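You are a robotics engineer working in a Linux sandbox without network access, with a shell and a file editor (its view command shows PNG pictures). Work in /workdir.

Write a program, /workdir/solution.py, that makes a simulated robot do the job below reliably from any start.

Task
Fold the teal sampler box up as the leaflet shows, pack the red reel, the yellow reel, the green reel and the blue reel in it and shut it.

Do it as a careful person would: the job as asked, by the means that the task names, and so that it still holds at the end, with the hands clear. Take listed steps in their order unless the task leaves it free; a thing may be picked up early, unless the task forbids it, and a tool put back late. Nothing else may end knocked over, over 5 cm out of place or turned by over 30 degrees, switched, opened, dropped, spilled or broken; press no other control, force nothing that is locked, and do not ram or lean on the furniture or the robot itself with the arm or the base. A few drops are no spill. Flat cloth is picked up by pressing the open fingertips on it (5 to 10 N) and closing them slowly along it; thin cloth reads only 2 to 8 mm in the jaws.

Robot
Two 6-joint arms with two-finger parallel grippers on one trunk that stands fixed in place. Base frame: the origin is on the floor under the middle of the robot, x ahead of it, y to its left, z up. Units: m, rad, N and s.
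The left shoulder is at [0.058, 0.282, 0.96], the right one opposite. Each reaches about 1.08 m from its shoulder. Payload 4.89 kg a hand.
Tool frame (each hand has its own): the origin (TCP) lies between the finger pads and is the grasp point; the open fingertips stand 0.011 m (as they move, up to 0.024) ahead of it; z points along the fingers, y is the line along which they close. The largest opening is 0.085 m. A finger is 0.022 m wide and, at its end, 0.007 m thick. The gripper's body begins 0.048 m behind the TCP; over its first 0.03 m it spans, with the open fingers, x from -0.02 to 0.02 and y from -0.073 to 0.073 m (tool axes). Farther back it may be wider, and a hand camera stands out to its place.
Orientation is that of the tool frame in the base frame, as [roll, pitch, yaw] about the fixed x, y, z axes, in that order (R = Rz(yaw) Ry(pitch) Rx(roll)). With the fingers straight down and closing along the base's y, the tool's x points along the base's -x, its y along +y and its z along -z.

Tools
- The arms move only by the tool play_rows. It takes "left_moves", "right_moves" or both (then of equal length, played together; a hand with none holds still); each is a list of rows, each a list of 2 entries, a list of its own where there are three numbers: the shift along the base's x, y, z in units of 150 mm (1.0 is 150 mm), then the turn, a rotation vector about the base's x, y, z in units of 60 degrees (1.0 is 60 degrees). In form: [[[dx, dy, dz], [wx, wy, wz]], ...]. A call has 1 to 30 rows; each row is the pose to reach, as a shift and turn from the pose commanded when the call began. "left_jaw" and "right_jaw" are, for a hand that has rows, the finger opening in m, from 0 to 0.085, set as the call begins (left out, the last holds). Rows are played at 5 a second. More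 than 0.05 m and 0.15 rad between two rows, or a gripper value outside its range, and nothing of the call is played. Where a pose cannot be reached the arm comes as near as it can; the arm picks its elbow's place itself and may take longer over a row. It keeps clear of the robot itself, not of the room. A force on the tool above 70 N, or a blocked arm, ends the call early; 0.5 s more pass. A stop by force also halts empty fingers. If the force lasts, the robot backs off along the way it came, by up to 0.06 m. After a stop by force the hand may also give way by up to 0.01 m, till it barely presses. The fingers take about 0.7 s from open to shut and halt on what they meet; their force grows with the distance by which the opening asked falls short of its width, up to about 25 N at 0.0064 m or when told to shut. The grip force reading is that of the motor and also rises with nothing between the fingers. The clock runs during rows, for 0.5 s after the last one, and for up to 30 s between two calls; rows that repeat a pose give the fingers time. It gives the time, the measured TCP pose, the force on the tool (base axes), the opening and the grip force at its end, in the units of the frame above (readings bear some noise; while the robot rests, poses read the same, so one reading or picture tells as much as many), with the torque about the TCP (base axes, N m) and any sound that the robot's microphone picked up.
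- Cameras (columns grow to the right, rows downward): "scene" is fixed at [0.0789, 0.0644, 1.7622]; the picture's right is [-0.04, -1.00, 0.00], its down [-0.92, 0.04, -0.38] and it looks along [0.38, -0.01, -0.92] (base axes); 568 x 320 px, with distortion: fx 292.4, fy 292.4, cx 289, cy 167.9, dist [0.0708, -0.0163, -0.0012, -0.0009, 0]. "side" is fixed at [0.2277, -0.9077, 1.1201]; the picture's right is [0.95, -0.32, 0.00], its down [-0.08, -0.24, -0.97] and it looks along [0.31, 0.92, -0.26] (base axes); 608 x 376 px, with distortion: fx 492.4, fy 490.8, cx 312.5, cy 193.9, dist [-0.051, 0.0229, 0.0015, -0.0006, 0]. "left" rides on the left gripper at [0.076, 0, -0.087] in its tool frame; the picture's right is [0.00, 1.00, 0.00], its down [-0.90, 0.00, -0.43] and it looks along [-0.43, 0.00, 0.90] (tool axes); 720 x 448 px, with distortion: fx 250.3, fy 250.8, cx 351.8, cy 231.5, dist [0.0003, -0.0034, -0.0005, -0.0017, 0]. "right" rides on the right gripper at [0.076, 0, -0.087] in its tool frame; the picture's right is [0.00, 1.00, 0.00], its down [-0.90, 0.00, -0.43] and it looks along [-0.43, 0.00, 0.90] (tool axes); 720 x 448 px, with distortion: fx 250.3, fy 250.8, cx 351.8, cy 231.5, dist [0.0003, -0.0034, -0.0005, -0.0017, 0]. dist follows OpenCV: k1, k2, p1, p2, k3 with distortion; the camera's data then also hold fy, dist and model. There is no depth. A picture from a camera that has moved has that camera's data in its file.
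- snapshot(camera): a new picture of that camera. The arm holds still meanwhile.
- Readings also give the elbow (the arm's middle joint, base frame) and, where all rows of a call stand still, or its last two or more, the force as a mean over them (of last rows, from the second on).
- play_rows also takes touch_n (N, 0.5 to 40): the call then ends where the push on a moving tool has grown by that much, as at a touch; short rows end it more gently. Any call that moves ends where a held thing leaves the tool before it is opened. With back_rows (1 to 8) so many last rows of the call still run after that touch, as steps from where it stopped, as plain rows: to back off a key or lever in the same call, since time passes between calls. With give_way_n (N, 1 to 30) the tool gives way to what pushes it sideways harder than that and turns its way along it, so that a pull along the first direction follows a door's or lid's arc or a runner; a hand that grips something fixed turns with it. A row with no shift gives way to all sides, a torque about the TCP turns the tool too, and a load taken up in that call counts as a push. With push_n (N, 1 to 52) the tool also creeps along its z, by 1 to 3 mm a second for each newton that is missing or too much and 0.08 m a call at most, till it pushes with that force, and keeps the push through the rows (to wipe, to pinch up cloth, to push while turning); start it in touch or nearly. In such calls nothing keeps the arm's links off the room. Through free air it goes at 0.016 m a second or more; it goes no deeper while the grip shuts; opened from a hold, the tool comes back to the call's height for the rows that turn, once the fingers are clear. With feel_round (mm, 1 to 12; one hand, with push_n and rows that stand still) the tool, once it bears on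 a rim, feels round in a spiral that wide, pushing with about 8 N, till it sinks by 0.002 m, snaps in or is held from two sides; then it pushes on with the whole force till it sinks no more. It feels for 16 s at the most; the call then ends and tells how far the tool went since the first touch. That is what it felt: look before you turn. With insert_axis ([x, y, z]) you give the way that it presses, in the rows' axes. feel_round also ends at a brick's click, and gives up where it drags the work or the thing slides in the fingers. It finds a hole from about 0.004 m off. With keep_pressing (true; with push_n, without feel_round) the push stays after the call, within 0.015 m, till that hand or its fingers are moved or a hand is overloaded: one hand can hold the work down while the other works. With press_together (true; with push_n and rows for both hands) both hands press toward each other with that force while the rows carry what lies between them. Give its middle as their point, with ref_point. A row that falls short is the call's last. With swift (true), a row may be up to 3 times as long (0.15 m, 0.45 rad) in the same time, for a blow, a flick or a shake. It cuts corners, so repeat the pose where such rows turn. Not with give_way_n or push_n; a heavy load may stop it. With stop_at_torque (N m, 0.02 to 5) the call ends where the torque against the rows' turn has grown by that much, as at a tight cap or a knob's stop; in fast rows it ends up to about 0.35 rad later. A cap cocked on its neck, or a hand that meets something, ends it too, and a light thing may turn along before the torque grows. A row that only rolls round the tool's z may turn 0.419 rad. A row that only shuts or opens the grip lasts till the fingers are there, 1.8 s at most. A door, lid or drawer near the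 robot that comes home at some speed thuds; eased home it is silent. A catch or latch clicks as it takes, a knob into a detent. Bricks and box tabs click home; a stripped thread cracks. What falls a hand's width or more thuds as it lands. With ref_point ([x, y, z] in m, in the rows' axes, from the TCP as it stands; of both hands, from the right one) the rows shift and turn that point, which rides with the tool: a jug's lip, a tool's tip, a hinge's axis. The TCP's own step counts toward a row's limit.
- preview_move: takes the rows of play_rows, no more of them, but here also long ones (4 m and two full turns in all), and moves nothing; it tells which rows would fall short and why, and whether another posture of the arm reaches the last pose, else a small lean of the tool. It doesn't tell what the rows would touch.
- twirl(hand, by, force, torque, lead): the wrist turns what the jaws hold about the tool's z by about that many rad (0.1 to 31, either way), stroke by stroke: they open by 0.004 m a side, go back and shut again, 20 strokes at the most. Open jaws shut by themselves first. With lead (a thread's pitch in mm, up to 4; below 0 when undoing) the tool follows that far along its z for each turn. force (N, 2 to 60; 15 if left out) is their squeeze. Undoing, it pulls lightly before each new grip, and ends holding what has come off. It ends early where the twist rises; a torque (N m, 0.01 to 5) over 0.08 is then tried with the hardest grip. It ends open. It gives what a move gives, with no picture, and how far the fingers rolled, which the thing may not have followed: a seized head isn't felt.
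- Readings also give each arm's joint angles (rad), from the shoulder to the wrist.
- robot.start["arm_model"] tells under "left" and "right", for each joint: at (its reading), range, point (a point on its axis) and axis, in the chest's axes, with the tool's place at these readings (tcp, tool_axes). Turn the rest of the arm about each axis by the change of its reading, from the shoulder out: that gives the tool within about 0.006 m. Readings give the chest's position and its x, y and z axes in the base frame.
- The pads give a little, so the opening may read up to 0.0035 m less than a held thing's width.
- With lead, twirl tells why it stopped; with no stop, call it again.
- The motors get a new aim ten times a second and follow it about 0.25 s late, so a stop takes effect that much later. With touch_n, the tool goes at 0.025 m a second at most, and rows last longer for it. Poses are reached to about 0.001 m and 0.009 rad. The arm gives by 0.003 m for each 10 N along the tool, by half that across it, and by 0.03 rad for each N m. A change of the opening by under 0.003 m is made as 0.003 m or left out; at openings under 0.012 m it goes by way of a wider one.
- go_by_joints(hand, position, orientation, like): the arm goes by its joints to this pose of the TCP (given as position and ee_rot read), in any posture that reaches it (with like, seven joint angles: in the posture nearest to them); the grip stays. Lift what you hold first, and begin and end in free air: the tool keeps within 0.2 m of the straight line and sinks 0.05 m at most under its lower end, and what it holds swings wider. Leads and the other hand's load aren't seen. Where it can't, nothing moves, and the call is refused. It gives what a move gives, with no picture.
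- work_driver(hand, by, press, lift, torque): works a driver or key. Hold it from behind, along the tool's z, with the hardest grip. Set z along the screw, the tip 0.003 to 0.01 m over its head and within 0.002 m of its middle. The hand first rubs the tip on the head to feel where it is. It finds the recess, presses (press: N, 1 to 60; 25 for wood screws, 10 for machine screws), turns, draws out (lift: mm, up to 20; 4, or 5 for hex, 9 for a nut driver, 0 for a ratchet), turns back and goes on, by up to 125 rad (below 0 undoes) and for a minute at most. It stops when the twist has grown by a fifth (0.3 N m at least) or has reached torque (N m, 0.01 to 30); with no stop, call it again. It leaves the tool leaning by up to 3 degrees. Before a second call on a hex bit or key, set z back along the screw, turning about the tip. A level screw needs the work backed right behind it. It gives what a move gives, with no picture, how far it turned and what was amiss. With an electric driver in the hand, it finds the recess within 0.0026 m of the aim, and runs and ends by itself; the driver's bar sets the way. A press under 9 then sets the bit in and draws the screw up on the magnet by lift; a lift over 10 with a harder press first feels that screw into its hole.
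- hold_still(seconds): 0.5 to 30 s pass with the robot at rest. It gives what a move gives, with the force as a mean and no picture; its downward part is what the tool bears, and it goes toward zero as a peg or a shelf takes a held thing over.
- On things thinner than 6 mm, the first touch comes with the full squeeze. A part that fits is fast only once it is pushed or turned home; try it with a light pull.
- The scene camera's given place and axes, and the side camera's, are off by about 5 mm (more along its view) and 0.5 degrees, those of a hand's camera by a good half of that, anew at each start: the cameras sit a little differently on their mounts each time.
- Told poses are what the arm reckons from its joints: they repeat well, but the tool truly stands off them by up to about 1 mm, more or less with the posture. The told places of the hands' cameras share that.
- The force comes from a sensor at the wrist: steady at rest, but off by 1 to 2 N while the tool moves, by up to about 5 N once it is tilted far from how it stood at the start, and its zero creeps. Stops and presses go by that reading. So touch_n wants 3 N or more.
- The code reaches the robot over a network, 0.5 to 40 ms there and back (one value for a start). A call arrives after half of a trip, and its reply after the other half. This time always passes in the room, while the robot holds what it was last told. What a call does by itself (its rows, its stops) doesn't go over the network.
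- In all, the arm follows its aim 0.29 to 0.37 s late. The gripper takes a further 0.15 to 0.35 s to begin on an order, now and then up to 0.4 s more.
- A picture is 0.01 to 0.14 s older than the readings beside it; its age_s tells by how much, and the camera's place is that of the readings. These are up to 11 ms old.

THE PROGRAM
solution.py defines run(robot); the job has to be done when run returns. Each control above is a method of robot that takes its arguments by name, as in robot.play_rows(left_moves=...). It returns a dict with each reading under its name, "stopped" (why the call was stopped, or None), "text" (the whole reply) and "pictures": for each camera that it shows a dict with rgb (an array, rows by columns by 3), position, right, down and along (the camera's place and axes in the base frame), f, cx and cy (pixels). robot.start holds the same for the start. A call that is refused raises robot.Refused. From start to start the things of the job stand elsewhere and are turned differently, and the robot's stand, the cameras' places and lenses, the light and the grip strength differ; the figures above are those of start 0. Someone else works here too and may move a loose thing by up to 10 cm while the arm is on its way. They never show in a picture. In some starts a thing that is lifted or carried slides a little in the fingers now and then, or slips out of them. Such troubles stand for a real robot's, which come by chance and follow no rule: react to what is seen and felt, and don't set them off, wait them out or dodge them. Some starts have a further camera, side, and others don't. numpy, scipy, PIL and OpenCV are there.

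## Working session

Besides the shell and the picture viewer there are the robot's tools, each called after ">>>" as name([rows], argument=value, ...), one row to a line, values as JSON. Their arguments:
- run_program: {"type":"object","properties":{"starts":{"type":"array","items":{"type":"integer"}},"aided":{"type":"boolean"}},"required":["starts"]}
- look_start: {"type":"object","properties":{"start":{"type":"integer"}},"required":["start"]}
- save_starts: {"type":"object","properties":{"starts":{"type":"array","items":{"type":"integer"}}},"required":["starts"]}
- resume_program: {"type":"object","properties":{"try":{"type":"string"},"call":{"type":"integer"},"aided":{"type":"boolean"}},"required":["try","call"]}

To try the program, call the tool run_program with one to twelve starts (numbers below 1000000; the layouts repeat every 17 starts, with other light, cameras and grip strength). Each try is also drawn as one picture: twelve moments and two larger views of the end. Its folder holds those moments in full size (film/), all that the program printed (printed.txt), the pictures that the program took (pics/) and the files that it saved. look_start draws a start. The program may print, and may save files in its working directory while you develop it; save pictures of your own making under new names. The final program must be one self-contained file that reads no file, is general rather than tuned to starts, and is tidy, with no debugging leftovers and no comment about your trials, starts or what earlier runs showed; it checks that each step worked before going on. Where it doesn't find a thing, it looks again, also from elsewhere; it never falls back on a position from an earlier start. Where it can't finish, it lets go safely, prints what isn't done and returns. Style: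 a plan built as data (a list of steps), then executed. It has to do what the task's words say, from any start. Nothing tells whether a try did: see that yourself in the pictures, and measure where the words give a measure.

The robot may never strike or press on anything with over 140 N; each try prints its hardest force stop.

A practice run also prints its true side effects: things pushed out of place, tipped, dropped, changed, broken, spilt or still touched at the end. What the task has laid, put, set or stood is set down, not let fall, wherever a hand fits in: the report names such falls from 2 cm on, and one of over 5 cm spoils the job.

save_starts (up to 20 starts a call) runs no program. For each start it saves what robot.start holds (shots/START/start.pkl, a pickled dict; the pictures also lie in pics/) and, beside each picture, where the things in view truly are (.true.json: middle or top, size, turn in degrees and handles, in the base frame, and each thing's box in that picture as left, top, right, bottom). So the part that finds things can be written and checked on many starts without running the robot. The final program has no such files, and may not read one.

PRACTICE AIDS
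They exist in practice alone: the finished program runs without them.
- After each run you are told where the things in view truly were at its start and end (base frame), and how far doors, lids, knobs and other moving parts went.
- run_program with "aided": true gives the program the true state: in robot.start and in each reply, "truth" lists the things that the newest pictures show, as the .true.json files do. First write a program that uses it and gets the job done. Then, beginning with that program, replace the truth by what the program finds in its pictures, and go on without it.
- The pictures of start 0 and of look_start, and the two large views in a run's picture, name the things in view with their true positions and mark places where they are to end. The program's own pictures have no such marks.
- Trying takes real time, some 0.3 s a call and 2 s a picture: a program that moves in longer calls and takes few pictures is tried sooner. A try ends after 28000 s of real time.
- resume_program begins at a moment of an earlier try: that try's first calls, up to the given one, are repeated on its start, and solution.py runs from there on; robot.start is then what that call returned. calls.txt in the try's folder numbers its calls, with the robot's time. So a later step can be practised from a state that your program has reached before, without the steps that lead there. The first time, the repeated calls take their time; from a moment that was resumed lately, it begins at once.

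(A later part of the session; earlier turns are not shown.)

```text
start 1030: the program ran to its end; ended at 441 s after 218 calls; force stops 0; side effects: none; picture: runs/056_start1030/film.png
truly, at the start (base frame, m): teal sampler box middle [0.535, -0.027, 0.746], turned -97.0 degrees; red reel middle [0.4, 0.194, 0.761], turned 107.0 degrees; teal sampler box inside top [0.536, -0.027, 0.748], turned -97.0 degrees; yellow reel middle [0.484, 0.179, 0.761], turned -53.0 degrees; green reel middle [0.637, 0.146, 0.761], turned -119.0 degrees; blue reel middle [0.752, 0.207, 0.761], turned -59.0 degrees; teal sampler box right back ear middle [0.614, -0.142, 0.746], turned to 0.0 degrees (shut 90.0, open 0.0); teal sampler box right lid wing middle [0.707, -0.144, 0.746], turned to 0.0 degrees (shut 90.0, open 0.0); corner post middle [0.72, 0.485, 0.768], turned -90.0 degrees; teal sampler box back wall middle [0.628, -0.039, 0.746], turned to -0.0 degrees (shut 90.0, open 0.0); teal sampler box lid middle [0.717, -0.05, 0.746], turned to 0.0 degrees (shut 90.0, open 0.0); corner post middle [0.72, 0.435, 0.768], turned -90.0 degrees; show tray middle [0.541, 0.41, 0.757], turned -90.0 degrees; corner post middle [0.72, 0.385, 0.768], turned -90.0 degrees; teal sampler box right side middle [0.522, -0.131, 0.746], turned to 0.0 degrees (shut 90.0, open 0.0); teal sampler box lid flap middle [0.8, -0.061, 0.746], turned to 0.0 degrees (shut 90.0, open 0.0)
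truly, at the end (base frame, m): teal sampler box middle [0.542, -0.025, 0.746], turned -97.0 degrees; red reel middle [0.515, -0.055, 0.764], turned 146.0 degrees; teal sampler box inside top [0.544, -0.025, 0.748], turned -97.0 degrees; yellow reel middle [0.57, -0.061, 0.764], turned -16.0 degrees; green reel middle [0.522, 0.01, 0.764], turned -81.0 degrees; blue reel middle [0.578, 0.004, 0.764], turned -20.0 degrees; teal sampler box left lid wing middle [0.555, 0.049, 0.774], turned to 95.6 degrees (shut 90.0, open 0.0); teal sampler box left side middle [0.552, 0.056, 0.769], turned to 89.3 degrees (shut 90.0, open 0.0); teal sampler box right back ear middle [0.603, -0.089, 0.769], turned to 89.4 degrees (shut 90.0, open 0.0); teal sampler box right lid wing middle [0.537, -0.1, 0.774], turned to 94.4 degrees (shut 90.0, open 0.0); teal sampler box right side middle [0.532, -0.106, 0.769], turned to 89.3 degrees (shut 90.0, open 0.0); teal sampler box left back ear middle [0.617, 0.023, 0.769], turned to 89.3 degrees (shut 90.0, open 0.0); teal sampler box lid middle [0.549, -0.026, 0.791], turned to 93.4 degrees (shut 90.0, open 0.0); teal sampler box back wall middle [0.614, -0.033, 0.769], turned to 87.3 degrees (shut 90.0, open 0.0); teal sampler box left front ear middle [0.48, 0.036, 0.769], turned to 89.6 degrees (shut 90.0, open 0.0); teal sampler box wall top middle [0.474, -0.017, 0.792], turned to 88.5 degrees (shut 90.0, open 0.0)
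truly, parts that move: teal sampler box right back ear turns from 90 (shut) to 0 (open) degrees: 0 at the start, -44.5 to 168.5 on the way, 89.4 at the end; teal sampler box right lid wing turns from 90 (shut) to 0 (open) degrees: 0 at the start, 0 to 170.3 on the way, 94.4 at the end; teal sampler box back wall turns from 90 (shut) to 0 (open) degrees: -0 at the start, -0.8 to 90.5 on the way, 87.3 at the end; teal sampler box lid turns from 90 (shut) to 0 (open) degrees: 0 at the start, -0.1 to 93.4 on the way, 93.4 at the end; teal sampler box right side turns from 90 (shut) to 0 (open) degrees: 0 at the start, 0 to 150.6 on the way, 89.3 at the end; teal sampler box lid flap turns from 90 (shut) to 0 (open) degrees: 0 at the start, 0 to 124.9 on the way, 86.1 at the end; teal sampler box left back ear turns from 90 (shut) to 0 (open) degrees: 0 at the start, -56.8 to 167.7 on the way, 89.3 at the end; teal sampler box left side turns from 90 (shut) to 0 (open) degrees: 0 at the start, 0 to 154 on the way, 89.3 at the end
The box is folded, packed and shut.

start 1031: the program ran to its end; ended at 459 s after 236 calls; force stops 0; side effects: none; picture: runs/056_start1031/film.png
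truly, at the start (base frame, m): teal sampler box middle [0.457, -0.102, 0.746], turned -87.0 degrees; red reel middle [0.317, 0.085, 0.761], turned -84.0 degrees; teal sampler box inside top [0.459, -0.102, 0.748], turned -87.0 degrees; yellow reel middle [0.399, 0.051, 0.761], turned -68.0 degrees; green reel middle [0.523, 0.087, 0.761], turned -80.0 degrees; blue reel middle [0.605, 0.101, 0.761], turned 54.0 degrees; corner post middle [0.62, 0.335, 0.768], turned -90.0 degrees; corner post middle [0.62, 0.285, 0.768], turned -90.0 degrees; corner post middle [0.62, 0.385, 0.768], turned -90.0 degrees; side rail middle [0.67, 0.31, 0.753], turned -90.0 degrees; corner post middle [0.62, 0.235, 0.768], turned -90.0 degrees; side rail middle [0.718, 0.31, 0.753], turned -90.0 degrees; teal sampler box right lid wing middle [0.647, -0.187, 0.746], turned to 0.0 degrees (shut 90.0, open 0.0); teal sampler box right back ear middle [0.556, -0.202, 0.746], turned to 0.0 degrees (shut 90.0, open 0.0); show tray leaflet middle [0.854, 0.425, 0.884], turned -90.0 degrees; end board middle [0.565, 0.16, 0.765], turned 0.0 degrees
truly, at the end (base frame, m): teal sampler box middle [0.438, -0.106, 0.746], turned -87.0 degrees; red reel middle [0.418, -0.141, 0.764], turned -36.0 degrees; teal sampler box inside top [0.44, -0.106, 0.748], turned -87.0 degrees; yellow reel middle [0.474, -0.138, 0.764], turned -20.0 degrees; green reel middle [0.413, -0.076, 0.764], turned -56.0 degrees; blue reel middle [0.47, -0.072, 0.764], turned 105.0 degrees; teal sampler box right lid wing middle [0.447, -0.182, 0.774], turned to 94.6 degrees (shut 90.0, open 0.0); teal sampler box left lid wing middle [0.438, -0.031, 0.774], turned to 94.2 degrees (shut 90.0, open 0.0); teal sampler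 box left back ear middle [0.503, -0.047, 0.769], turned to 89.3 degrees (shut 90.0, open 0.0); teal sampler box right side middle [0.443, -0.188, 0.769], turned to 89.3 degrees (shut 90.0, open 0.0); teal sampler box left side middle [0.434, -0.025, 0.769], turned to 89.3 degrees (shut 90.0, open 0.0); teal sampler box right back ear middle [0.51, -0.159, 0.769], turned to 89.3 degrees (shut 90.0, open 0.0); teal sampler box lid middle [0.445, -0.106, 0.791], turned to 92.9 degrees (shut 90.0, open 0.0); teal sampler box back wall middle [0.511, -0.103, 0.769], turned to 87.2 degrees (shut 90.0, open 0.0); teal sampler box right front ear middle [0.373, -0.163, 0.769], turned to 89.6 degrees (shut 90.0, open 0.0); teal sampler box left front ear middle [0.367, -0.057, 0.769], turned to 89.6 degrees (shut 90.0, open 0.0)
truly, parts that move: teal sampler box right lid wing turns from 90 (shut) to 0 (open) degrees: 0 at the start, 0 to 171.2 on the way, 94.6 at the end; teal sampler box right back ear turns from 90 (shut) to 0 (open) degrees: 0 at the start, -55.9 to 165.3 on the way, 89.3 at the end; teal sampler box left back ear turns from 90 (shut) to 0 (open) degrees: 0 at the start, -50.4 to 170.3 on the way, 89.3 at the end; teal sampler box right side turns from 90 (shut) to 0 (open) degrees: 0 at the start, 0 to 153.8 on the way, 89.3 at the end; teal sampler box left side turns from 90 (shut) to 0 (open) degrees: 0 at the start, 0 to 152.2 on the way, 89.3 at the end; teal sampler box back wall turns from 90 (shut) to 0 (open) degrees: -0 at the start, -0.8 to 90.5 on the way, 87.2 at the end; teal sampler box left lid wing turns from 90 (shut) to 0 (open) degrees: 0 at the start, 0 to 169.4 on the way, 94.2 at the end; teal sampler box lid turns from 90 (shut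) to 0 (open) degrees: 0 at the start, -0.1 to 92.9 on the way, 92.9 at the end
pack the blue reel: the reel isn't in the fingers
The box is folded, packed and shut.

start 1032: the program ran to its end; ended at 441 s after 219 calls; force stops 0; side effects: none; picture: runs/056_start1032/film.png
truly, at the start (base frame, m): teal sampler box middle [0.344, -0.108, 0.746], turned -102.0 degrees; red reel middle [0.245, 0.096, 0.761], turned 162.0 degrees; teal sampler box inside top [0.346, -0.108, 0.748], turned -102.0 degrees; yellow reel middle [0.359, 0.107, 0.761], turned 148.0 degrees; green reel middle [0.464, 0.103, 0.761], turned -115.0 degrees; blue reel middle [0.595, 0.073, 0.761], turned -103.0 degrees; corner post middle [0.57, 0.235, 0.768], turned -90.0 degrees; corner post middle [0.57, 0.285, 0.768], turned -90.0 degrees; light switch rocker middle [0.886, -0.2, 1.143], turned to 7.0 degrees (shut -7.0, open 7.0); end board middle [0.515, 0.16, 0.765], turned 0.0 degrees; corner post middle [0.57, 0.335, 0.768], turned -90.0 degrees; side rail middle [0.62, 0.31, 0.753], turned -90.0 degrees; side rail middle [0.668, 0.31, 0.753], turned -90.0 degrees; teal sampler box lid flap middle [0.606, -0.164, 0.746], turned to 0.0 degrees (shut 90.0, open 0.0); corner post middle [0.57, 0.385, 0.768], turned -90.0 degrees; teal sampler box right lid wing middle [0.506, -0.239, 0.746], turned to 0.0 degrees (shut 90.0, open 0.0)
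truly, at the end (base frame, m): teal sampler box middle [0.388, -0.114, 0.746], turned -105.0 degrees; red reel middle [0.354, -0.14, 0.764], turned -169.0 degrees; teal sampler box inside top [0.39, -0.115, 0.748], turned -105.0 degrees; yellow reel middle [0.409, -0.155, 0.764], turned 177.0 degrees; green reel middle [0.371, -0.077, 0.764], turned -78.0 degrees; blue reel middle [0.427, -0.092, 0.764], turned -74.0 degrees; teal sampler box left lid wing middle [0.412, -0.042, 0.775], turned to 94.4 degrees (shut 90.0, open 0.0); teal sampler box right back ear middle [0.44, -0.186, 0.769], turned to 89.4 degrees (shut 90.0, open 0.0); teal sampler box left side middle [0.409, -0.036, 0.769], turned to 89.7 degrees (shut 90.0, open 0.0); teal sampler box right lid wing middle [0.372, -0.189, 0.775], turned to 94.3 degrees (shut 90.0, open 0.0); teal sampler box right side middle [0.367, -0.193, 0.769], turned to 89.7 degrees (shut 90.0, open 0.0); teal sampler box left back ear middle [0.469, -0.078, 0.769], turned to 89.4 degrees (shut 90.0, open 0.0); teal sampler box lid middle [0.395, -0.116, 0.792], turned to 92.7 degrees (shut 90.0, open 0.0); teal sampler box back wall middle [0.458, -0.133, 0.769], turned to 87.2 degrees (shut 90.0, open 0.0); teal sampler box left front ear middle [0.336, -0.045, 0.769], turned to 89.6 degrees (shut 90.0, open 0.0); teal sampler box wall top middle [0.322, -0.096, 0.791], turned to 93.2 degrees (shut 90.0, open 0.0)
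truly, parts that move: light switch rocker turns from -7 (shut) to 7 (open) degrees: 7 at the start, 7 to 7 on the way, 7 at the end; teal sampler box lid flap turns from 90 (shut) to 0 (open) degrees: 0 at the start, 0 to 123.5 on the way, 86.8 at the end; teal sampler box right lid wing turns from 90 (shut) to 0 (open) degrees: 0 at the start, 0 to 170.6 on the way, 94.3 at the end; teal sampler box right back ear turns from 90 (shut) to 0 (open) degrees: 0 at the start, -55.2 to 167.6 on the way, 89.4 at the end; teal sampler box left back ear turns from 90 (shut) to 0 (open) degrees: 0 at the start, -53.7 to 165.7 on the way, 89.4 at the end; teal sampler box left side turns from 90 (shut) to 0 (open) degrees: 0 at the start, 0 to 153.1 on the way, 89.7 at the end; teal sampler box back wall turns from 90 (shut) to 0 (open) degrees: -0 at the start, -2.3 to 90.6 on the way, 87.2 at the end; teal sampler box right side turns from 90 (shut) to 0 (open) degrees: 0 at the start, 0 to 153.6 on the way, 89.7 at the end
The box is folded, packed and shut.

start 1033: the program ran to its end; ended at 448 s after 217 calls; force stops 0; side effects: none; picture: runs/056_start1033/film.png
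truly, at the start (base frame, m): teal sampler box middle [0.446, -0.078, 0.746], turned -107.0 degrees; red reel middle [0.291, 0.062, 0.761], turned 123.0 degrees; teal sampler box inside top [0.448, -0.079, 0.748], turned -107.0 degrees; yellow reel middle [0.416, 0.085, 0.761], turned 101.0 degrees; green reel middle [0.504, 0.095, 0.761], turned -108.0 degrees; blue reel middle [0.6, 0.058, 0.761], turned -113.0 degrees; teal sampler box right back ear middle [0.505, -0.205, 0.746], turned to 0.0 degrees (shut 90.0, open 0.0); teal sampler box back wall middle [0.536, -0.106, 0.746], turned to -0.0 degrees (shut 90.0, open 0.0); corner post middle [0.62, 0.335, 0.768], turned -90.0 degrees; corner post middle [0.62, 0.285, 0.768], turned -90.0 degrees; show tray leaflet middle [0.854, 0.425, 0.884], turned -90.0 degrees; side rail middle [0.67, 0.31, 0.753], turned -90.0 degrees; teal sampler box right lid wing middle [0.597, -0.222, 0.746], turned to 0.0 degrees (shut 90.0, open 0.0); corner post middle [0.62, 0.385, 0.768], turned -90.0 degrees; teal sampler box lid middle [0.621, -0.132, 0.746], turned to -0.0 degrees (shut 90.0, open 0.0); side rail middle [0.718, 0.31, 0.753], turned -90.0 degrees
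truly, at the end (base frame, m): teal sampler box middle [0.453, -0.085, 0.746], turned -106.0 degrees; red reel middle [0.423, -0.111, 0.764], turned 152.0 degrees; teal sampler box inside top [0.454, -0.086, 0.748], turned -106.0 degrees; yellow reel middle [0.477, -0.125, 0.764], turned 130.0 degrees; green reel middle [0.442, -0.047, 0.764], turned -103.0 degrees; blue reel middle [0.494, -0.062, 0.764], turned -107.0 degrees; teal sampler box left lid wing middle [0.477, -0.013, 0.775], turned to 93.0 degrees (shut 90.0, open 0.0); teal sampler box right back ear middle [0.504, -0.158, 0.769], turned to 89.3 degrees (shut 90.0, open 0.0); teal sampler box left side middle [0.475, -0.006, 0.769], turned to 89.1 degrees (shut 90.0, open 0.0); teal sampler box right lid wing middle [0.437, -0.159, 0.775], turned to 94.9 degrees (shut 90.0, open 0.0); teal sampler box right side middle [0.431, -0.164, 0.769], turned to 89.1 degrees (shut 90.0, open 0.0); teal sampler box lid middle [0.46, -0.087, 0.792], turned to 92.4 degrees (shut 90.0, open 0.0); teal sampler box left back ear middle [0.534, -0.049, 0.769], turned to 89.3 degrees (shut 90.0, open 0.0); teal sampler box back wall middle [0.523, -0.105, 0.769], turned to 87.2 degrees (shut 90.0, open 0.0); teal sampler box left front ear middle [0.401, -0.015, 0.769], turned to 89.6 degrees (shut 90.0, open 0.0); teal sampler box wall top middle [0.387, -0.067, 0.792], turned to 87.6 degrees (shut 90.0, open 0.0)
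truly, parts that move: teal sampler box right back ear turns from 90 (shut) to 0 (open) degrees: 0 at the start, -57.3 to 168.2 on the way, 89.3 at the end; teal sampler box back wall turns from 90 (shut) to 0 (open) degrees: -0 at the start, -0.6 to 90.6 on the way, 87.2 at the end; teal sampler box right lid wing turns from 90 (shut) to 0 (open) degrees: 0 at the start, 0 to 171.8 on the way, 94.9 at the end; teal sampler box lid turns from 90 (shut) to 0 (open) degrees: -0 at the start, -2.6 to 92.4 on the way, 92.4 at the end; teal sampler box left back ear turns from 90 (shut) to 0 (open) degrees: 0 at the start, -43.2 to 168.9 on the way, 89.3 at the end; teal sampler box left side turns from 90 (shut) to 0 (open) degrees: -0 at the start, -0 to 150.3 on the way, 89.1 at the end; teal sampler box right side turns from 90 (shut) to 0 (open) degrees: 0 at the start, 0 to 154.2 on the way, 89.1 at the end; teal sampler box left lid wing turns from 90 (shut) to 0 (open) degrees: 0 at the start, 0 to 167.3 on the way, 93 at the end
The box is folded, packed and shut.

start 1034: the program ran to its end; ended at 433 s after 220 calls; force stops 0; side effects: none; picture: runs/056_start1034/film.png
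truly, at the start (base frame, m): teal sampler box middle [0.426, -0.18, 0.746], turned -106.0 degrees; red reel middle [0.295, 0.013, 0.761], turned -83.0 degrees; teal sampler box inside top [0.427, -0.181, 0.748], turned -106.0 degrees; yellow reel middle [0.382, 0.003, 0.761], turned 134.0 degrees; green reel middle [0.614, -0.004, 0.761], turned -55.0 degrees; blue reel middle [0.461, 0.001, 0.761], turned -80.0 degrees; corner post middle [0.57, 0.185, 0.768], turned -90.0 degrees; corner post middle [0.57, 0.135, 0.768], turned -90.0 degrees; corner post middle [0.57, 0.235, 0.768], turned -90.0 degrees; side rail middle [0.62, 0.21, 0.753], turned -90.0 degrees; side rail middle [0.668, 0.21, 0.753], turned -90.0 degrees; teal sampler box right lid wing middle [0.579, -0.321, 0.746], turned to 0.0 degrees (shut 90.0, open 0.0); corner post middle [0.57, 0.285, 0.768], turned -90.0 degrees; light switch rocker middle [0.886, -0.3, 1.143], turned to 7.0 degrees (shut -7.0, open 7.0); end board middle [0.515, 0.06, 0.765], turned 0.0 degrees; teal sampler box lid flap middle [0.683, -0.253, 0.746], turned to 0.0 degrees (shut 90.0, open 0.0)
truly, at the end (base frame, m): teal sampler box middle [0.406, -0.181, 0.746], turned -105.0 degrees; red reel middle [0.376, -0.207, 0.764], turned -54.0 degrees; teal sampler box inside top [0.407, -0.182, 0.748], turned -105.0 degrees; yellow reel middle [0.43, -0.221, 0.764], turned 164.0 degrees; green reel middle [0.393, -0.143, 0.764], turned -49.0 degrees; blue reel middle [0.447, -0.157, 0.764], turned -74.0 degrees; teal sampler box left lid wing middle [0.429, -0.109, 0.775], turned to 93.1 degrees (shut 90.0, open 0.0); teal sampler box right back ear middle [0.457, -0.253, 0.769], turned to 89.4 degrees (shut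 90.0, open 0.0); teal sampler box left side middle [0.427, -0.102, 0.769], turned to 89.6 degrees (shut 90.0, open 0.0); teal sampler box right lid wing middle [0.39, -0.256, 0.775], turned to 94.0 degrees (shut 90.0, open 0.0); teal sampler box right side middle [0.385, -0.26, 0.769], turned to 89.6 degrees (shut 90.0, open 0.0); teal sampler box lid middle [0.413, -0.183, 0.792], turned to 92.4 degrees (shut 90.0, open 0.0); teal sampler box left back ear middle [0.486, -0.145, 0.769], turned to 89.4 degrees (shut 90.0, open 0.0); teal sampler box back wall middle [0.476, -0.2, 0.769], turned to 87.2 degrees (shut 90.0, open 0.0); teal sampler box left front ear middle [0.353, -0.112, 0.769], turned to 89.6 degrees (shut 90.0, open 0.0); teal sampler box wall top middle [0.339, -0.164, 0.791], turned to 91.8 degrees (shut 90.0, open 0.0)
truly, parts that move: teal sampler box right lid wing turns from 90 (shut) to 0 (open) degrees: 0 at the start, 0 to 170.1 on the way, 94 at the end; light switch rocker turns from -7 (shut) to 7 (open) degrees: 7 at the start, 7 to 7 on the way, 7 at the end; teal sampler box lid flap turns from 90 (shut) to 0 (open) degrees: 0 at the start, 0 to 121 on the way, 87 at the end; teal sampler box right back ear turns from 90 (shut) to 0 (open) degrees: 0 at the start, -53.3 to 172 on the way, 89.4 at the end; teal sampler box left back ear turns from 90 (shut) to 0 (open) degrees: 0 at the start, -45 to 171.1 on the way, 89.4 at the end; teal sampler box left side turns from 90 (shut) to 0 (open) degrees: 0 at the start, 0 to 150.8 on the way, 89.6 at the end; teal sampler box right side turns from 90 (shut) to 0 (open) degrees: 0 at the start, 0 to 153 on the way, 89.6 at the end; teal sampler box back wall turns from 90 (shut) to 0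 (open) degrees: -0 at the start, -0.9 to 90.6 on the way, 87.2 at the end
The box is folded, packed and shut.

start 1035: the program ran to its end; ended at 457 s after 224 calls; force stops 0; side effects: none; picture: runs/056_start1035/film.png
truly, at the start (base frame, m): teal sampler box middle [0.543, -0.143, 0.746], turned -120.0 degrees; red reel middle [0.357, 0.037, 0.761], turned -32.0 degrees; teal sampler box inside top [0.544, -0.144, 0.748], turned -120.0 degrees; yellow reel middle [0.434, 0.049, 0.761], turned -90.0 degrees; green reel middle [0.549, 0.054, 0.761], turned 4.0 degrees; blue reel middle [0.696, -0.028, 0.761], turned -66.0 degrees; end board middle [0.615, 0.11, 0.765], turned 0.0 degrees; end board middle [0.43, 0.11, 0.765], turned 0.0 degrees; teal sampler box right lid wing middle [0.658, -0.317, 0.746], turned to 0.0 degrees (shut 90.0, open 0.0); corner post middle [0.67, 0.185, 0.768], turned -90.0 degrees; show tray middle [0.491, 0.26, 0.757], turned -90.0 degrees; corner post middle [0.67, 0.235, 0.768], turned -90.0 degrees; teal sampler box left front ear middle [0.51, -0.005, 0.746], turned to -0.0 degrees (shut 90.0, open 0.0); teal sampler box lid flap middle [0.775, -0.276, 0.746], turned to 0.0 degrees (shut 90.0, open 0.0); teal sampler box right back ear middle [0.572, -0.28, 0.746], turned to 0.0 degrees (shut 90.0, open 0.0); corner post middle [0.67, 0.285, 0.768], turned -90.0 degrees
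truly, at the end (base frame, m): teal sampler box middle [0.533, -0.141, 0.746], turned -119.0 degrees; red reel middle [0.496, -0.157, 0.764], turned -17.0 degrees; teal sampler box inside top [0.535, -0.142, 0.748], turned -119.0 degrees; yellow reel middle [0.545, -0.186, 0.764], turned -75.0 degrees; green reel middle [0.528, -0.1, 0.764], turned -4.0 degrees; blue reel middle [0.577, -0.128, 0.764], turned -26.0 degrees; teal sampler box left lid wing middle [0.574, -0.077, 0.775], turned to 94.4 degrees (shut 90.0, open 0.0); teal sampler box right back ear middle [0.565, -0.224, 0.769], turned to 89.3 degrees (shut 90.0, open 0.0); teal sampler box left side middle [0.573, -0.069, 0.769], turned to 89.1 degrees (shut 90.0, open 0.0); teal sampler box back wall middle [0.597, -0.176, 0.769], turned to 87.2 degrees (shut 90.0, open 0.0); teal sampler box right lid wing middle [0.5, -0.209, 0.775], turned to 93.8 degrees (shut 90.0, open 0.0); teal sampler box lid middle [0.539, -0.144, 0.792], turned to 92.6 degrees (shut 90.0, open 0.0); teal sampler box left front ear middle [0.499, -0.061, 0.769], turned to 89.6 degrees (shut 90.0, open 0.0); teal sampler box right side middle [0.493, -0.212, 0.769], turned to 89.1 degrees (shut 90.0, open 0.0); teal sampler box left back ear middle [0.62, -0.125, 0.769], turned to 89.3 degrees (shut 90.0, open 0.0); teal sampler box wall top middle [0.473, -0.107, 0.792], turned to 86.9 degrees (shut 90.0, open 0.0)
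truly, parts that move: teal sampler box right lid wing turns from 90 (shut) to 0 (open) degrees: 0 at the start, 0 to 169.2 on the way, 93.8 at the end; teal sampler box left front ear turns from 90 (shut) to 0 (open) degrees: -0 at the start, -42.1 to 156.6 on the way, 89.6 at the end; teal sampler box lid flap turns from 90 (shut) to 0 (open) degrees: 0 at the start, 0 to 121.7 on the way, 86.9 at the end; teal sampler box right back ear turns from 90 (shut) to 0 (open) degrees: 0 at the start, -47.6 to 168.5 on the way, 89.3 at the end; teal sampler box left side turns from 90 (shut) to 0 (open) degrees: 0 at the start, 0 to 150 on the way, 89.1 at the end; teal sampler box left back ear turns from 90 (shut) to 0 (open) degrees: 0 at the start, -42 to 167.4 on the way, 89.3 at the end; teal sampler box lid turns from 90 (shut) to 0 (open) degrees: -0 at the start, -0.1 to 92.6 on the way, 92.6 at the end; teal sampler box back wall turns from 90 (shut) to 0 (open) degrees: -0 at the start, -0.6 to 90.6 on the way, 87.2 at the end
crease the flap: the card's edge slipped off the finger
The box is folded, packed and shut.
```

View /workdir/runs/056_start1025/film.png

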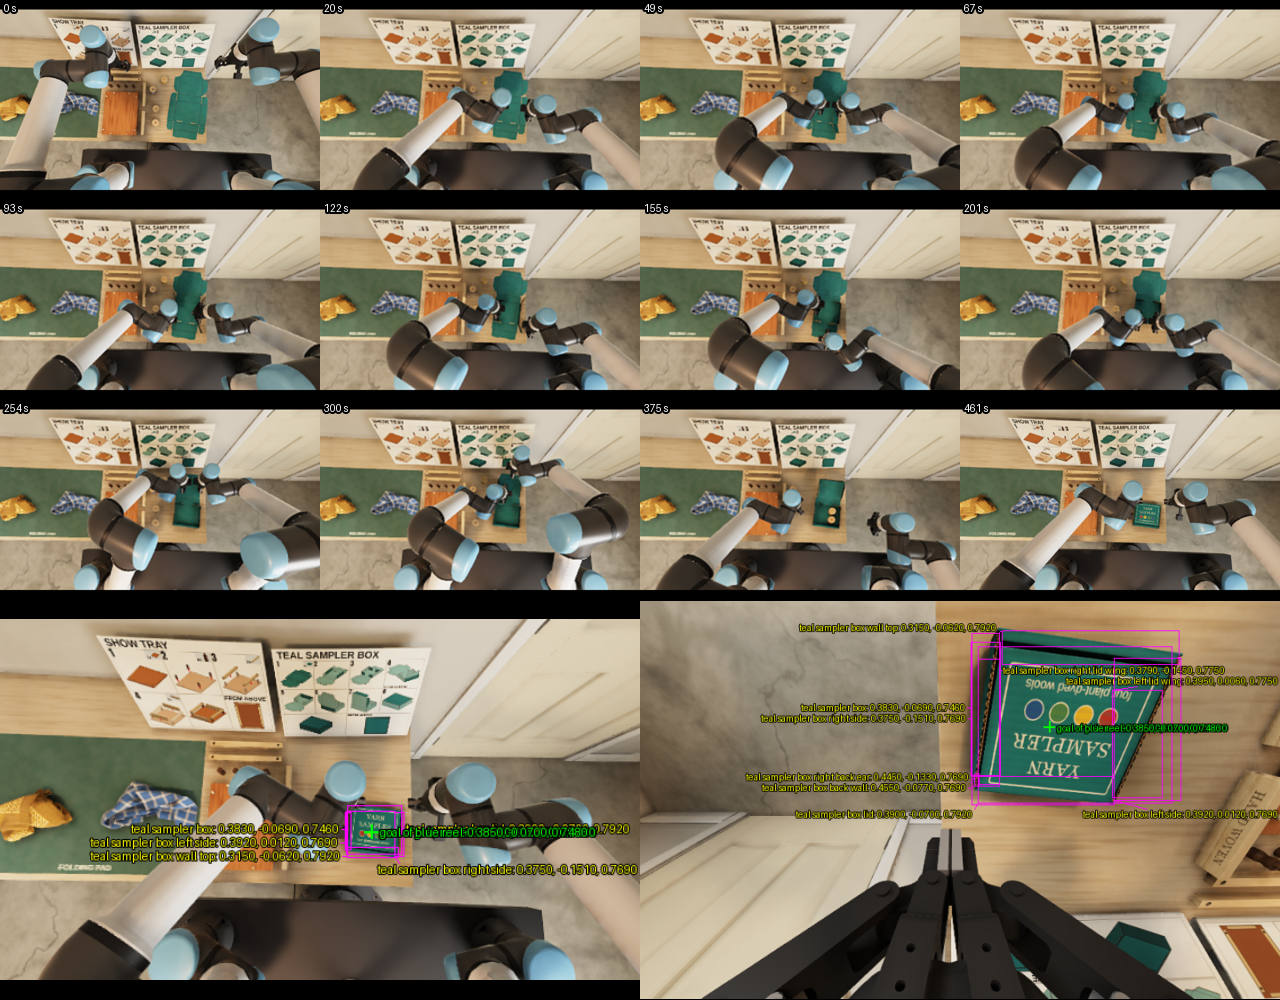

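```bash
cd /workdir && ls runs/056_start1025 runs/056_start1025/film && ls runs/056_start1025/pics | tail -4 && ls w | head -100 && ls . start0/pics
```

```text
runs/056_start1025:
calls.txt
film
film.png
pics
printed.txt
solution.py

runs/056_start1025/film:
00_0s.png
01_20s.png
02_49s.png
03_67s.png
04_93s.png
05_122s.png
06_155s.png
07_201s.png
08_254s.png
09_300s.png
10_375s.png
11_461s.png
272_left.json
272_left.png
273_right.json
273_right.png
a.png
b.png
c.png
cam.py
cols.pkl
dev.py
e.py
e1.py
e10.py
e11.py
e12.py
e13.py
e14.py
e2.py
e20.py
e3.py
e4.py
e5.py
e6.py
e7.py
e8.py
e9.py
ed.py
fits.pkl
fits.py
h1.py
h2.py
h3.py
h4.py
h5.py
h6.py
l2.sh
lay.py
lib0.py
lib1.py
lib2.py
lint.py
log.sh
m1.png
m2.png
mk.py
mont.py
probe.py
rect.py
rp.py
show.py
sum.sh
surv.pkl
t1.py
t10.py
t11.py
t12.py
t13.py
t14.py
t15.py
t16.py
t2.py
t3.py
t4.py
t5.py
t6.py
t7.py
t8.py
t9.py
util.py
x1.py
x1s.py
.:
bak
pics
runs
shots
solution.py
src
start0
w

start0/pics:
000_left.json
000_left.png
000_right.json
000_right.png
000_scene.json
000_scene.png
000_side.json
000_side.png
```

```bash
cd /workdir && python3 - <<'E'
import glob,cv2,numpy as np
t=[]
for s in range(1024,1036):
    p=sorted(glob.glob(f'runs/056_start{s}/pics/*_right.png'))
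    for q in (p[-2],p[-1]):
        im=cv2.imread(q)[0:300,260:680]
        im=cv2.resize(im,(280,200),interpolation=cv2.INTER_AREA)
        cv2.putText(im,str(s),(3,16),0,0.55,(0,0,255),2)
        t.append(im)
cv2.imwrite('w/ends_056.png',np.vstack([np.hstack(t[i:i+6]) for i in range(0,24,6)]))
E
for s in 1025 1029 1031 1035; do cat runs/056_start$s/printed.txt; done; grep -il "thud" runs/056_start*/calls.txt
```

```text
d_job.py written. python3 w/mk.py [final] [stop=N] [from=RUNPREFIX:STEPINDEX] [hook=file] builds solution.py (dev hooks w/dev.py log to printed.txt; '#S' state lines, '#A' angle data)
Table: right edge y=-.30+D, front x=.21+D (layout 14 D=(0,-5)).
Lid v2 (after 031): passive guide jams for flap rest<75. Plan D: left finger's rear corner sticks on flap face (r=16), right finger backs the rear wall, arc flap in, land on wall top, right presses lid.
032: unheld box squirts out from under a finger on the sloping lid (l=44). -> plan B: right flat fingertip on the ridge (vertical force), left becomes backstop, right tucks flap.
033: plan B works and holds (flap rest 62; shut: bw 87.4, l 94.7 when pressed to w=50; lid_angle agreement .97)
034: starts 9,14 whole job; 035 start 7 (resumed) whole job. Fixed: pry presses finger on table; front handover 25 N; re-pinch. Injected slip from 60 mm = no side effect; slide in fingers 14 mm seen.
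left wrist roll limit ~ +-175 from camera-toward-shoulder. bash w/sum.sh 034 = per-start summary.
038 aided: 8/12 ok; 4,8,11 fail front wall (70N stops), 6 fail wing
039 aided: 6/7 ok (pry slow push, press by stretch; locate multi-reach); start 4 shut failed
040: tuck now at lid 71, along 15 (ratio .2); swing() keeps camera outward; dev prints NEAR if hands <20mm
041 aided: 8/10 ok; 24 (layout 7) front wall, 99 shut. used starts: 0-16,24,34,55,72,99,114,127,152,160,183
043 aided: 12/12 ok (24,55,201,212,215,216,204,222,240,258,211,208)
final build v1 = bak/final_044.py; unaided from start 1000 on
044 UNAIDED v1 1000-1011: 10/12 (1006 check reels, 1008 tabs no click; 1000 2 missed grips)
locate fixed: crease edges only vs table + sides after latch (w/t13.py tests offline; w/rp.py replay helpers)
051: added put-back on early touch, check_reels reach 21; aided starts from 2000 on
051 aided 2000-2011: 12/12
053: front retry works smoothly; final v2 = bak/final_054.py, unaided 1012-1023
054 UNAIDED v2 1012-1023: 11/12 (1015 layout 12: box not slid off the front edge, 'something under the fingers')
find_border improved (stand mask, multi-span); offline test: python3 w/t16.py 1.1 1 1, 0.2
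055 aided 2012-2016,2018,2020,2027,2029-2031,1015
fold the front wall up and lock it: the front wall hasn't come up
The box is folded, packed and shut.
pack the blue reel: the reel has been moved
The box is folded, packed and shut.
pack the blue reel: the reel isn't in the fingers
The box is folded, packed and shut.
crease the flap: the card's edge slipped off the finger
The box is folded, packed and shut.
```

View /workdir/w/ends_056.png

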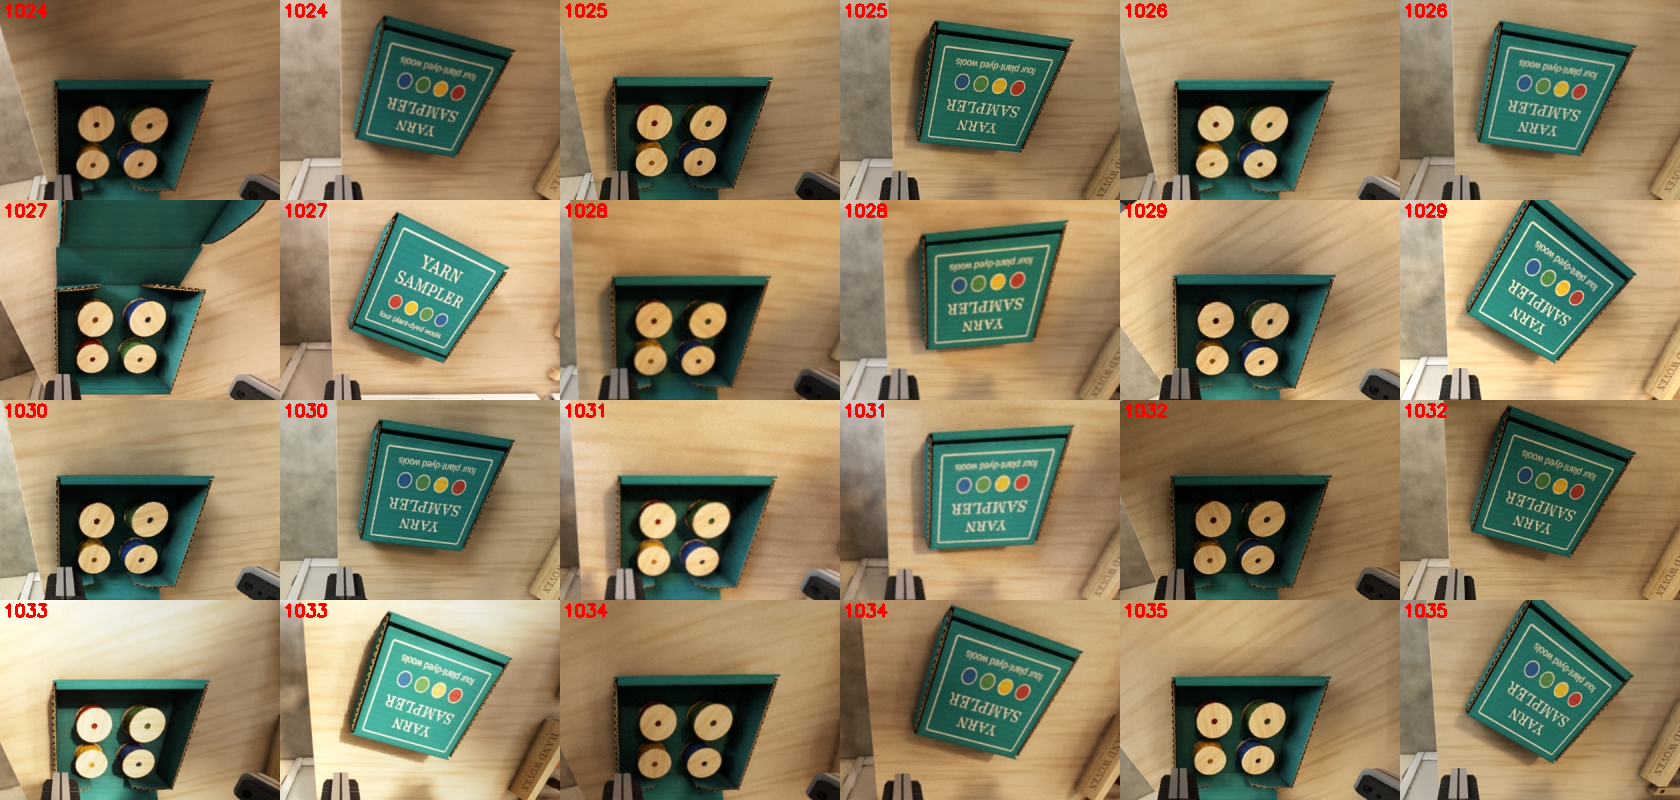

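```bash
cd /workdir; cmp solution.py bak/final_056.py && echo same
```

```text
same
```

>>> run_program(starts=[1036,1037,1038,1039,1040,1041,1042,1043,1044,1045,1046,1047])

```text
start 1036: the program ran to its end; ended at 457 s after 227 calls; force stops 0; side effects: none; picture: runs/057_start1036/film.png
truly, at the start (base frame, m): teal sampler box middle [0.47, -0.077, 0.746], turned -83.0 degrees; red reel middle [0.376, 0.097, 0.761], turned 93.0 degrees; teal sampler box inside top [0.472, -0.077, 0.748], turned -83.0 degrees; yellow reel middle [0.305, 0.037, 0.761], turned 20.0 degrees; green reel middle [0.516, 0.104, 0.761], turned -107.0 degrees; blue reel middle [0.603, 0.106, 0.761], turned 3.0 degrees; corner post middle [0.62, 0.285, 0.768], turned -90.0 degrees; corner post middle [0.62, 0.335, 0.768], turned -90.0 degrees; corner post middle [0.62, 0.235, 0.768], turned -90.0 degrees; end board middle [0.565, 0.16, 0.765], turned 0.0 degrees; corner post middle [0.62, 0.385, 0.768], turned -90.0 degrees; show tray middle [0.441, 0.31, 0.757], turned -90.0 degrees; side rail middle [0.67, 0.31, 0.753], turned -90.0 degrees; side rail middle [0.718, 0.31, 0.753], turned -90.0 degrees; teal sampler box right back ear middle [0.576, -0.169, 0.746], turned to 0.0 degrees (shut 90.0, open 0.0); end board middle [0.38, 0.16, 0.765], turned 0.0 degrees
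truly, at the end (base frame, m): teal sampler box middle [0.428, -0.095, 0.746], turned -82.0 degrees; red reel middle [0.408, -0.131, 0.764], turned 145.0 degrees; teal sampler box inside top [0.43, -0.094, 0.748], turned -82.0 degrees; yellow reel middle [0.464, -0.124, 0.764], turned 72.0 degrees; green reel middle [0.4, -0.066, 0.764], turned -78.0 degrees; blue reel middle [0.456, -0.058, 0.764], turned 31.0 degrees; teal sampler box right lid wing middle [0.442, -0.169, 0.774], turned to 94.5 degrees (shut 90.0, open 0.0); teal sampler box left back ear middle [0.489, -0.03, 0.769], turned to 89.3 degrees (shut 90.0, open 0.0); teal sampler box right side middle [0.439, -0.176, 0.769], turned to 89.2 degrees (shut 90.0, open 0.0); teal sampler box left lid wing middle [0.422, -0.019, 0.774], turned to 95.6 degrees (shut 90.0, open 0.0); teal sampler box left side middle [0.417, -0.013, 0.769], turned to 89.2 degrees (shut 90.0, open 0.0); teal sampler box right back ear middle [0.503, -0.141, 0.769], turned to 89.3 degrees (shut 90.0, open 0.0); teal sampler box lid middle [0.435, -0.094, 0.791], turned to 92.9 degrees (shut 90.0, open 0.0); teal sampler box back wall middle [0.5, -0.085, 0.769], turned to 87.2 degrees (shut 90.0, open 0.0); teal sampler box right front ear middle [0.367, -0.156, 0.769], turned to 89.6 degrees (shut 90.0, open 0.0); teal sampler box wall top middle [0.36, -0.104, 0.792], turned to 88.7 degrees (shut 90.0, open 0.0)
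truly, parts that move: teal sampler box right back ear turns from 90 (shut) to 0 (open) degrees: 0 at the start, -54.9 to 166.1 on the way, 89.3 at the end; teal sampler box left back ear turns from 90 (shut) to 0 (open) degrees: 0 at the start, -51.9 to 168.1 on the way, 89.3 at the end; teal sampler box right side turns from 90 (shut) to 0 (open) degrees: 0 at the start, 0 to 153.5 on the way, 89.2 at the end; teal sampler box left side turns from 90 (shut) to 0 (open) degrees: 0 at the start, 0 to 152.6 on the way, 89.2 at the end; teal sampler box left lid wing turns from 90 (shut) to 0 (open) degrees: 0 at the start, 0 to 172 on the way, 95.6 at the end; teal sampler box back wall turns from 90 (shut) to 0 (open) degrees: -0 at the start, -0.8 to 90.5 on the way, 87.2 at the end; teal sampler box right lid wing turns from 90 (shut) to 0 (open) degrees: 0 at the start, 0 to 170.3 on the way, 94.5 at the end; teal sampler box lid turns from 90 (shut) to 0 (open) degrees: 0 at the start, 0 to 92.9 on the way, 92.9 at the end
The box is folded, packed and shut.

start 1037: the program ran to its end; ended at 443 s after 223 calls; force stops 0; side effects: none; picture: runs/057_start1037/film.png
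truly, at the start (base frame, m): teal sampler box middle [0.426, -0.114, 0.746], turned -89.0 degrees; red reel middle [0.243, -0.002, 0.761], turned 136.0 degrees; teal sampler box inside top [0.428, -0.114, 0.748], turned -89.0 degrees; yellow reel middle [0.314, 0.056, 0.761], turned -95.0 degrees; green reel middle [0.459, 0.056, 0.761], turned -83.0 degrees; blue reel middle [0.562, 0.034, 0.761], turned -47.0 degrees; corner post middle [0.57, 0.185, 0.768], turned -90.0 degrees; corner post middle [0.57, 0.235, 0.768], turned -90.0 degrees; teal sampler box right lid wing middle [0.614, -0.204, 0.746], turned to 0.0 degrees (shut 90.0, open 0.0); corner post middle [0.57, 0.285, 0.768], turned -90.0 degrees; side rail middle [0.62, 0.26, 0.753], turned -90.0 degrees; side rail middle [0.668, 0.26, 0.753], turned -90.0 degrees; teal sampler box right back ear middle [0.522, -0.216, 0.746], turned to 0.0 degrees (shut 90.0, open 0.0); end board middle [0.515, 0.11, 0.765], turned 0.0 degrees; corner post middle [0.57, 0.335, 0.768], turned -90.0 degrees; sampler box leaflet middle [0.808, -0.083, 0.884], turned -91.0 degrees
truly, at the end (base frame, m): teal sampler box middle [0.392, -0.151, 0.746], turned -85.0 degrees; red reel middle [0.372, -0.187, 0.764], turned -174.0 degrees; teal sampler box inside top [0.394, -0.151, 0.748], turned -85.0 degrees; yellow reel middle [0.427, -0.183, 0.764], turned -45.0 degrees; green reel middle [0.366, -0.122, 0.764], turned -56.0 degrees; blue reel middle [0.421, -0.116, 0.764], turned 4.0 degrees; teal sampler box right lid wing middle [0.404, -0.226, 0.775], turned to 94.3 degrees (shut 90.0, open 0.0); teal sampler box left lid wing middle [0.389, -0.075, 0.775], turned to 94.4 degrees (shut 90.0, open 0.0);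 teal sampler box right side middle [0.4, -0.232, 0.769], turned to 89.1 degrees (shut 90.0, open 0.0); teal sampler box left back ear middle [0.455, -0.088, 0.769], turned to 89.3 degrees (shut 90.0, open 0.0); teal sampler box left side middle [0.385, -0.07, 0.769], turned to 89.1 degrees (shut 90.0, open 0.0); teal sampler box right back ear middle [0.466, -0.201, 0.769], turned to 89.3 degrees (shut 90.0, open 0.0); teal sampler box lid middle [0.399, -0.15, 0.792], turned to 92.4 degrees (shut 90.0, open 0.0); teal sampler box back wall middle [0.465, -0.144, 0.769], turned to 87.2 degrees (shut 90.0, open 0.0); teal sampler box right front ear middle [0.329, -0.21, 0.769], turned to 89.6 degrees (shut 90.0, open 0.0); teal sampler box wall top middle [0.324, -0.157, 0.792], turned to 87.7 degrees (shut 90.0, open 0.0)
truly, parts that move: teal sampler box right lid wing turns from 90 (shut) to 0 (open) degrees: 0 at the start, 0 to 171.6 on the way, 94.3 at the end; teal sampler box right back ear turns from 90 (shut) to 0 (open) degrees: 0 at the start, -53.9 to 169.2 on the way, 89.3 at the end; teal sampler box left back ear turns from 90 (shut) to 0 (open) degrees: 0 at the start, -51.6 to 167.3 on the way, 89.3 at the end; teal sampler box right side turns from 90 (shut) to 0 (open) degrees: 0 at the start, 0 to 153.2 on the way, 89.1 at the end; teal sampler box left side turns from 90 (shut) to 0 (open) degrees: 0 at the start, 0 to 152.5 on the way, 89.1 at the end; teal sampler box left lid wing turns from 90 (shut) to 0 (open) degrees: 0 at the start, 0 to 169.8 on the way, 94.4 at the end; teal sampler box back wall turns from 90 (shut) to 0 (open) degrees: -0 at the start, -0.6 to 90.7 on the way, 87.2 at the end; teal sampler box lid turns from 90 (shut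) to 0 (open) degrees: 0 at the start, -5.9 to 92.4 on the way, 92.4 at the end
The box is folded, packed and shut.

start 1038: the program ran to its end; ended at 459 s after 228 calls; force stops 0; side effects: none; picture: runs/057_start1038/film.png
truly, at the start (base frame, m): teal sampler box middle [0.546, -0.007, 0.746], turned -96.0 degrees; red reel middle [0.444, 0.173, 0.761], turned -43.0 degrees; teal sampler box inside top [0.548, -0.007, 0.748], turned -96.0 degrees; yellow reel middle [0.782, 0.162, 0.761], turned 96.0 degrees; green reel middle [0.605, 0.197, 0.761], turned -83.0 degrees; blue reel middle [0.691, 0.139, 0.761], turned -107.0 degrees; show tray middle [0.541, 0.41, 0.757], turned -90.0 degrees; corner post middle [0.72, 0.435, 0.768], turned -90.0 degrees; corner post middle [0.72, 0.385, 0.768], turned -90.0 degrees; corner post middle [0.72, 0.485, 0.768], turned -90.0 degrees; corner post middle [0.72, 0.335, 0.768], turned -90.0 degrees; end board middle [0.665, 0.26, 0.765], turned 0.0 degrees; teal sampler box right side middle [0.535, -0.111, 0.746], turned to 0.0 degrees (shut 90.0, open 0.0); side rail middle [0.77, 0.41, 0.753], turned -90.0 degrees; end board middle [0.48, 0.26, 0.765], turned 0.0 degrees; teal sampler box right back ear middle [0.629, -0.12, 0.746], turned to 0.0 degrees (shut 90.0, open 0.0)
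truly, at the end (base frame, m): teal sampler box middle [0.535, -0.007, 0.746], turned -95.0 degrees; red reel middle [0.507, -0.039, 0.764], turned -3.0 degrees; teal sampler box inside top [0.536, -0.008, 0.748], turned -95.0 degrees; yellow reel middle [0.563, -0.043, 0.764], turned 136.0 degrees; green reel middle [0.512, 0.027, 0.764], turned -43.0 degrees; blue reel middle [0.569, 0.022, 0.764], turned -68.0 degrees; teal sampler box left lid wing middle [0.545, 0.068, 0.775], turned to 93.0 degrees (shut 90.0, open 0.0); teal sampler box right lid wing middle [0.532, -0.084, 0.775], turned to 92.3 degrees (shut 90.0, open 0.0); teal sampler box right back ear middle [0.598, -0.069, 0.769], turned to 89.3 degrees (shut 90.0, open 0.0); teal sampler box left side middle [0.541, 0.074, 0.769], turned to 89.1 degrees (shut 90.0, open 0.0); teal sampler box right side middle [0.528, -0.089, 0.769], turned to 89.1 degrees (shut 90.0, open 0.0); teal sampler box left back ear middle [0.608, 0.043, 0.769], turned to 89.3 degrees (shut 90.0, open 0.0); teal sampler box lid middle [0.542, -0.008, 0.792], turned to 92.5 degrees (shut 90.0, open 0.0); teal sampler box back wall middle [0.607, -0.014, 0.769], turned to 87.2 degrees (shut 90.0, open 0.0); teal sampler box left front ear middle [0.471, 0.051, 0.769], turned to 89.6 degrees (shut 90.0, open 0.0); teal sampler box wall top middle [0.466, -0.002, 0.792], turned to 85.9 degrees (shut 90.0, open 0.0)
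truly, parts that move: teal sampler box right side turns from 90 (shut) to 0 (open) degrees: 0 at the start, 0 to 150.1 on the way, 89.1 at the end; teal sampler box right back ear turns from 90 (shut) to 0 (open) degrees: 0 at the start, -42.3 to 168 on the way, 89.3 at the end; teal sampler box left back ear turns from 90 (shut) to 0 (open) degrees: 0 at the start, -52.3 to 165.4 on the way, 89.3 at the end; teal sampler box right lid wing turns from 90 (shut) to 0 (open) degrees: 0 at the start, 0 to 166.4 on the way, 92.3 at the end; teal sampler box left side turns from 90 (shut) to 0 (open) degrees: 0 at the start, 0 to 152.7 on the way, 89.1 at the end; teal sampler box left lid wing turns from 90 (shut) to 0 (open) degrees: 0 at the start, 0 to 167.8 on the way, 93 at the end; teal sampler box back wall turns from 90 (shut) to 0 (open) degrees: -0 at the start, -0.6 to 90.5 on the way, 87.2 at the end; teal sampler box lid turns from 90 (shut) to 0 (open) degrees: 0 at the start, -0.1 to 92.5 on the way, 92.5 at the end
The box is folded, packed and shut.

start 1039: the program ran to its end; ended at 475 s after 235 calls; force stops 0; side effects: none; picture: runs/057_start1039/film.png
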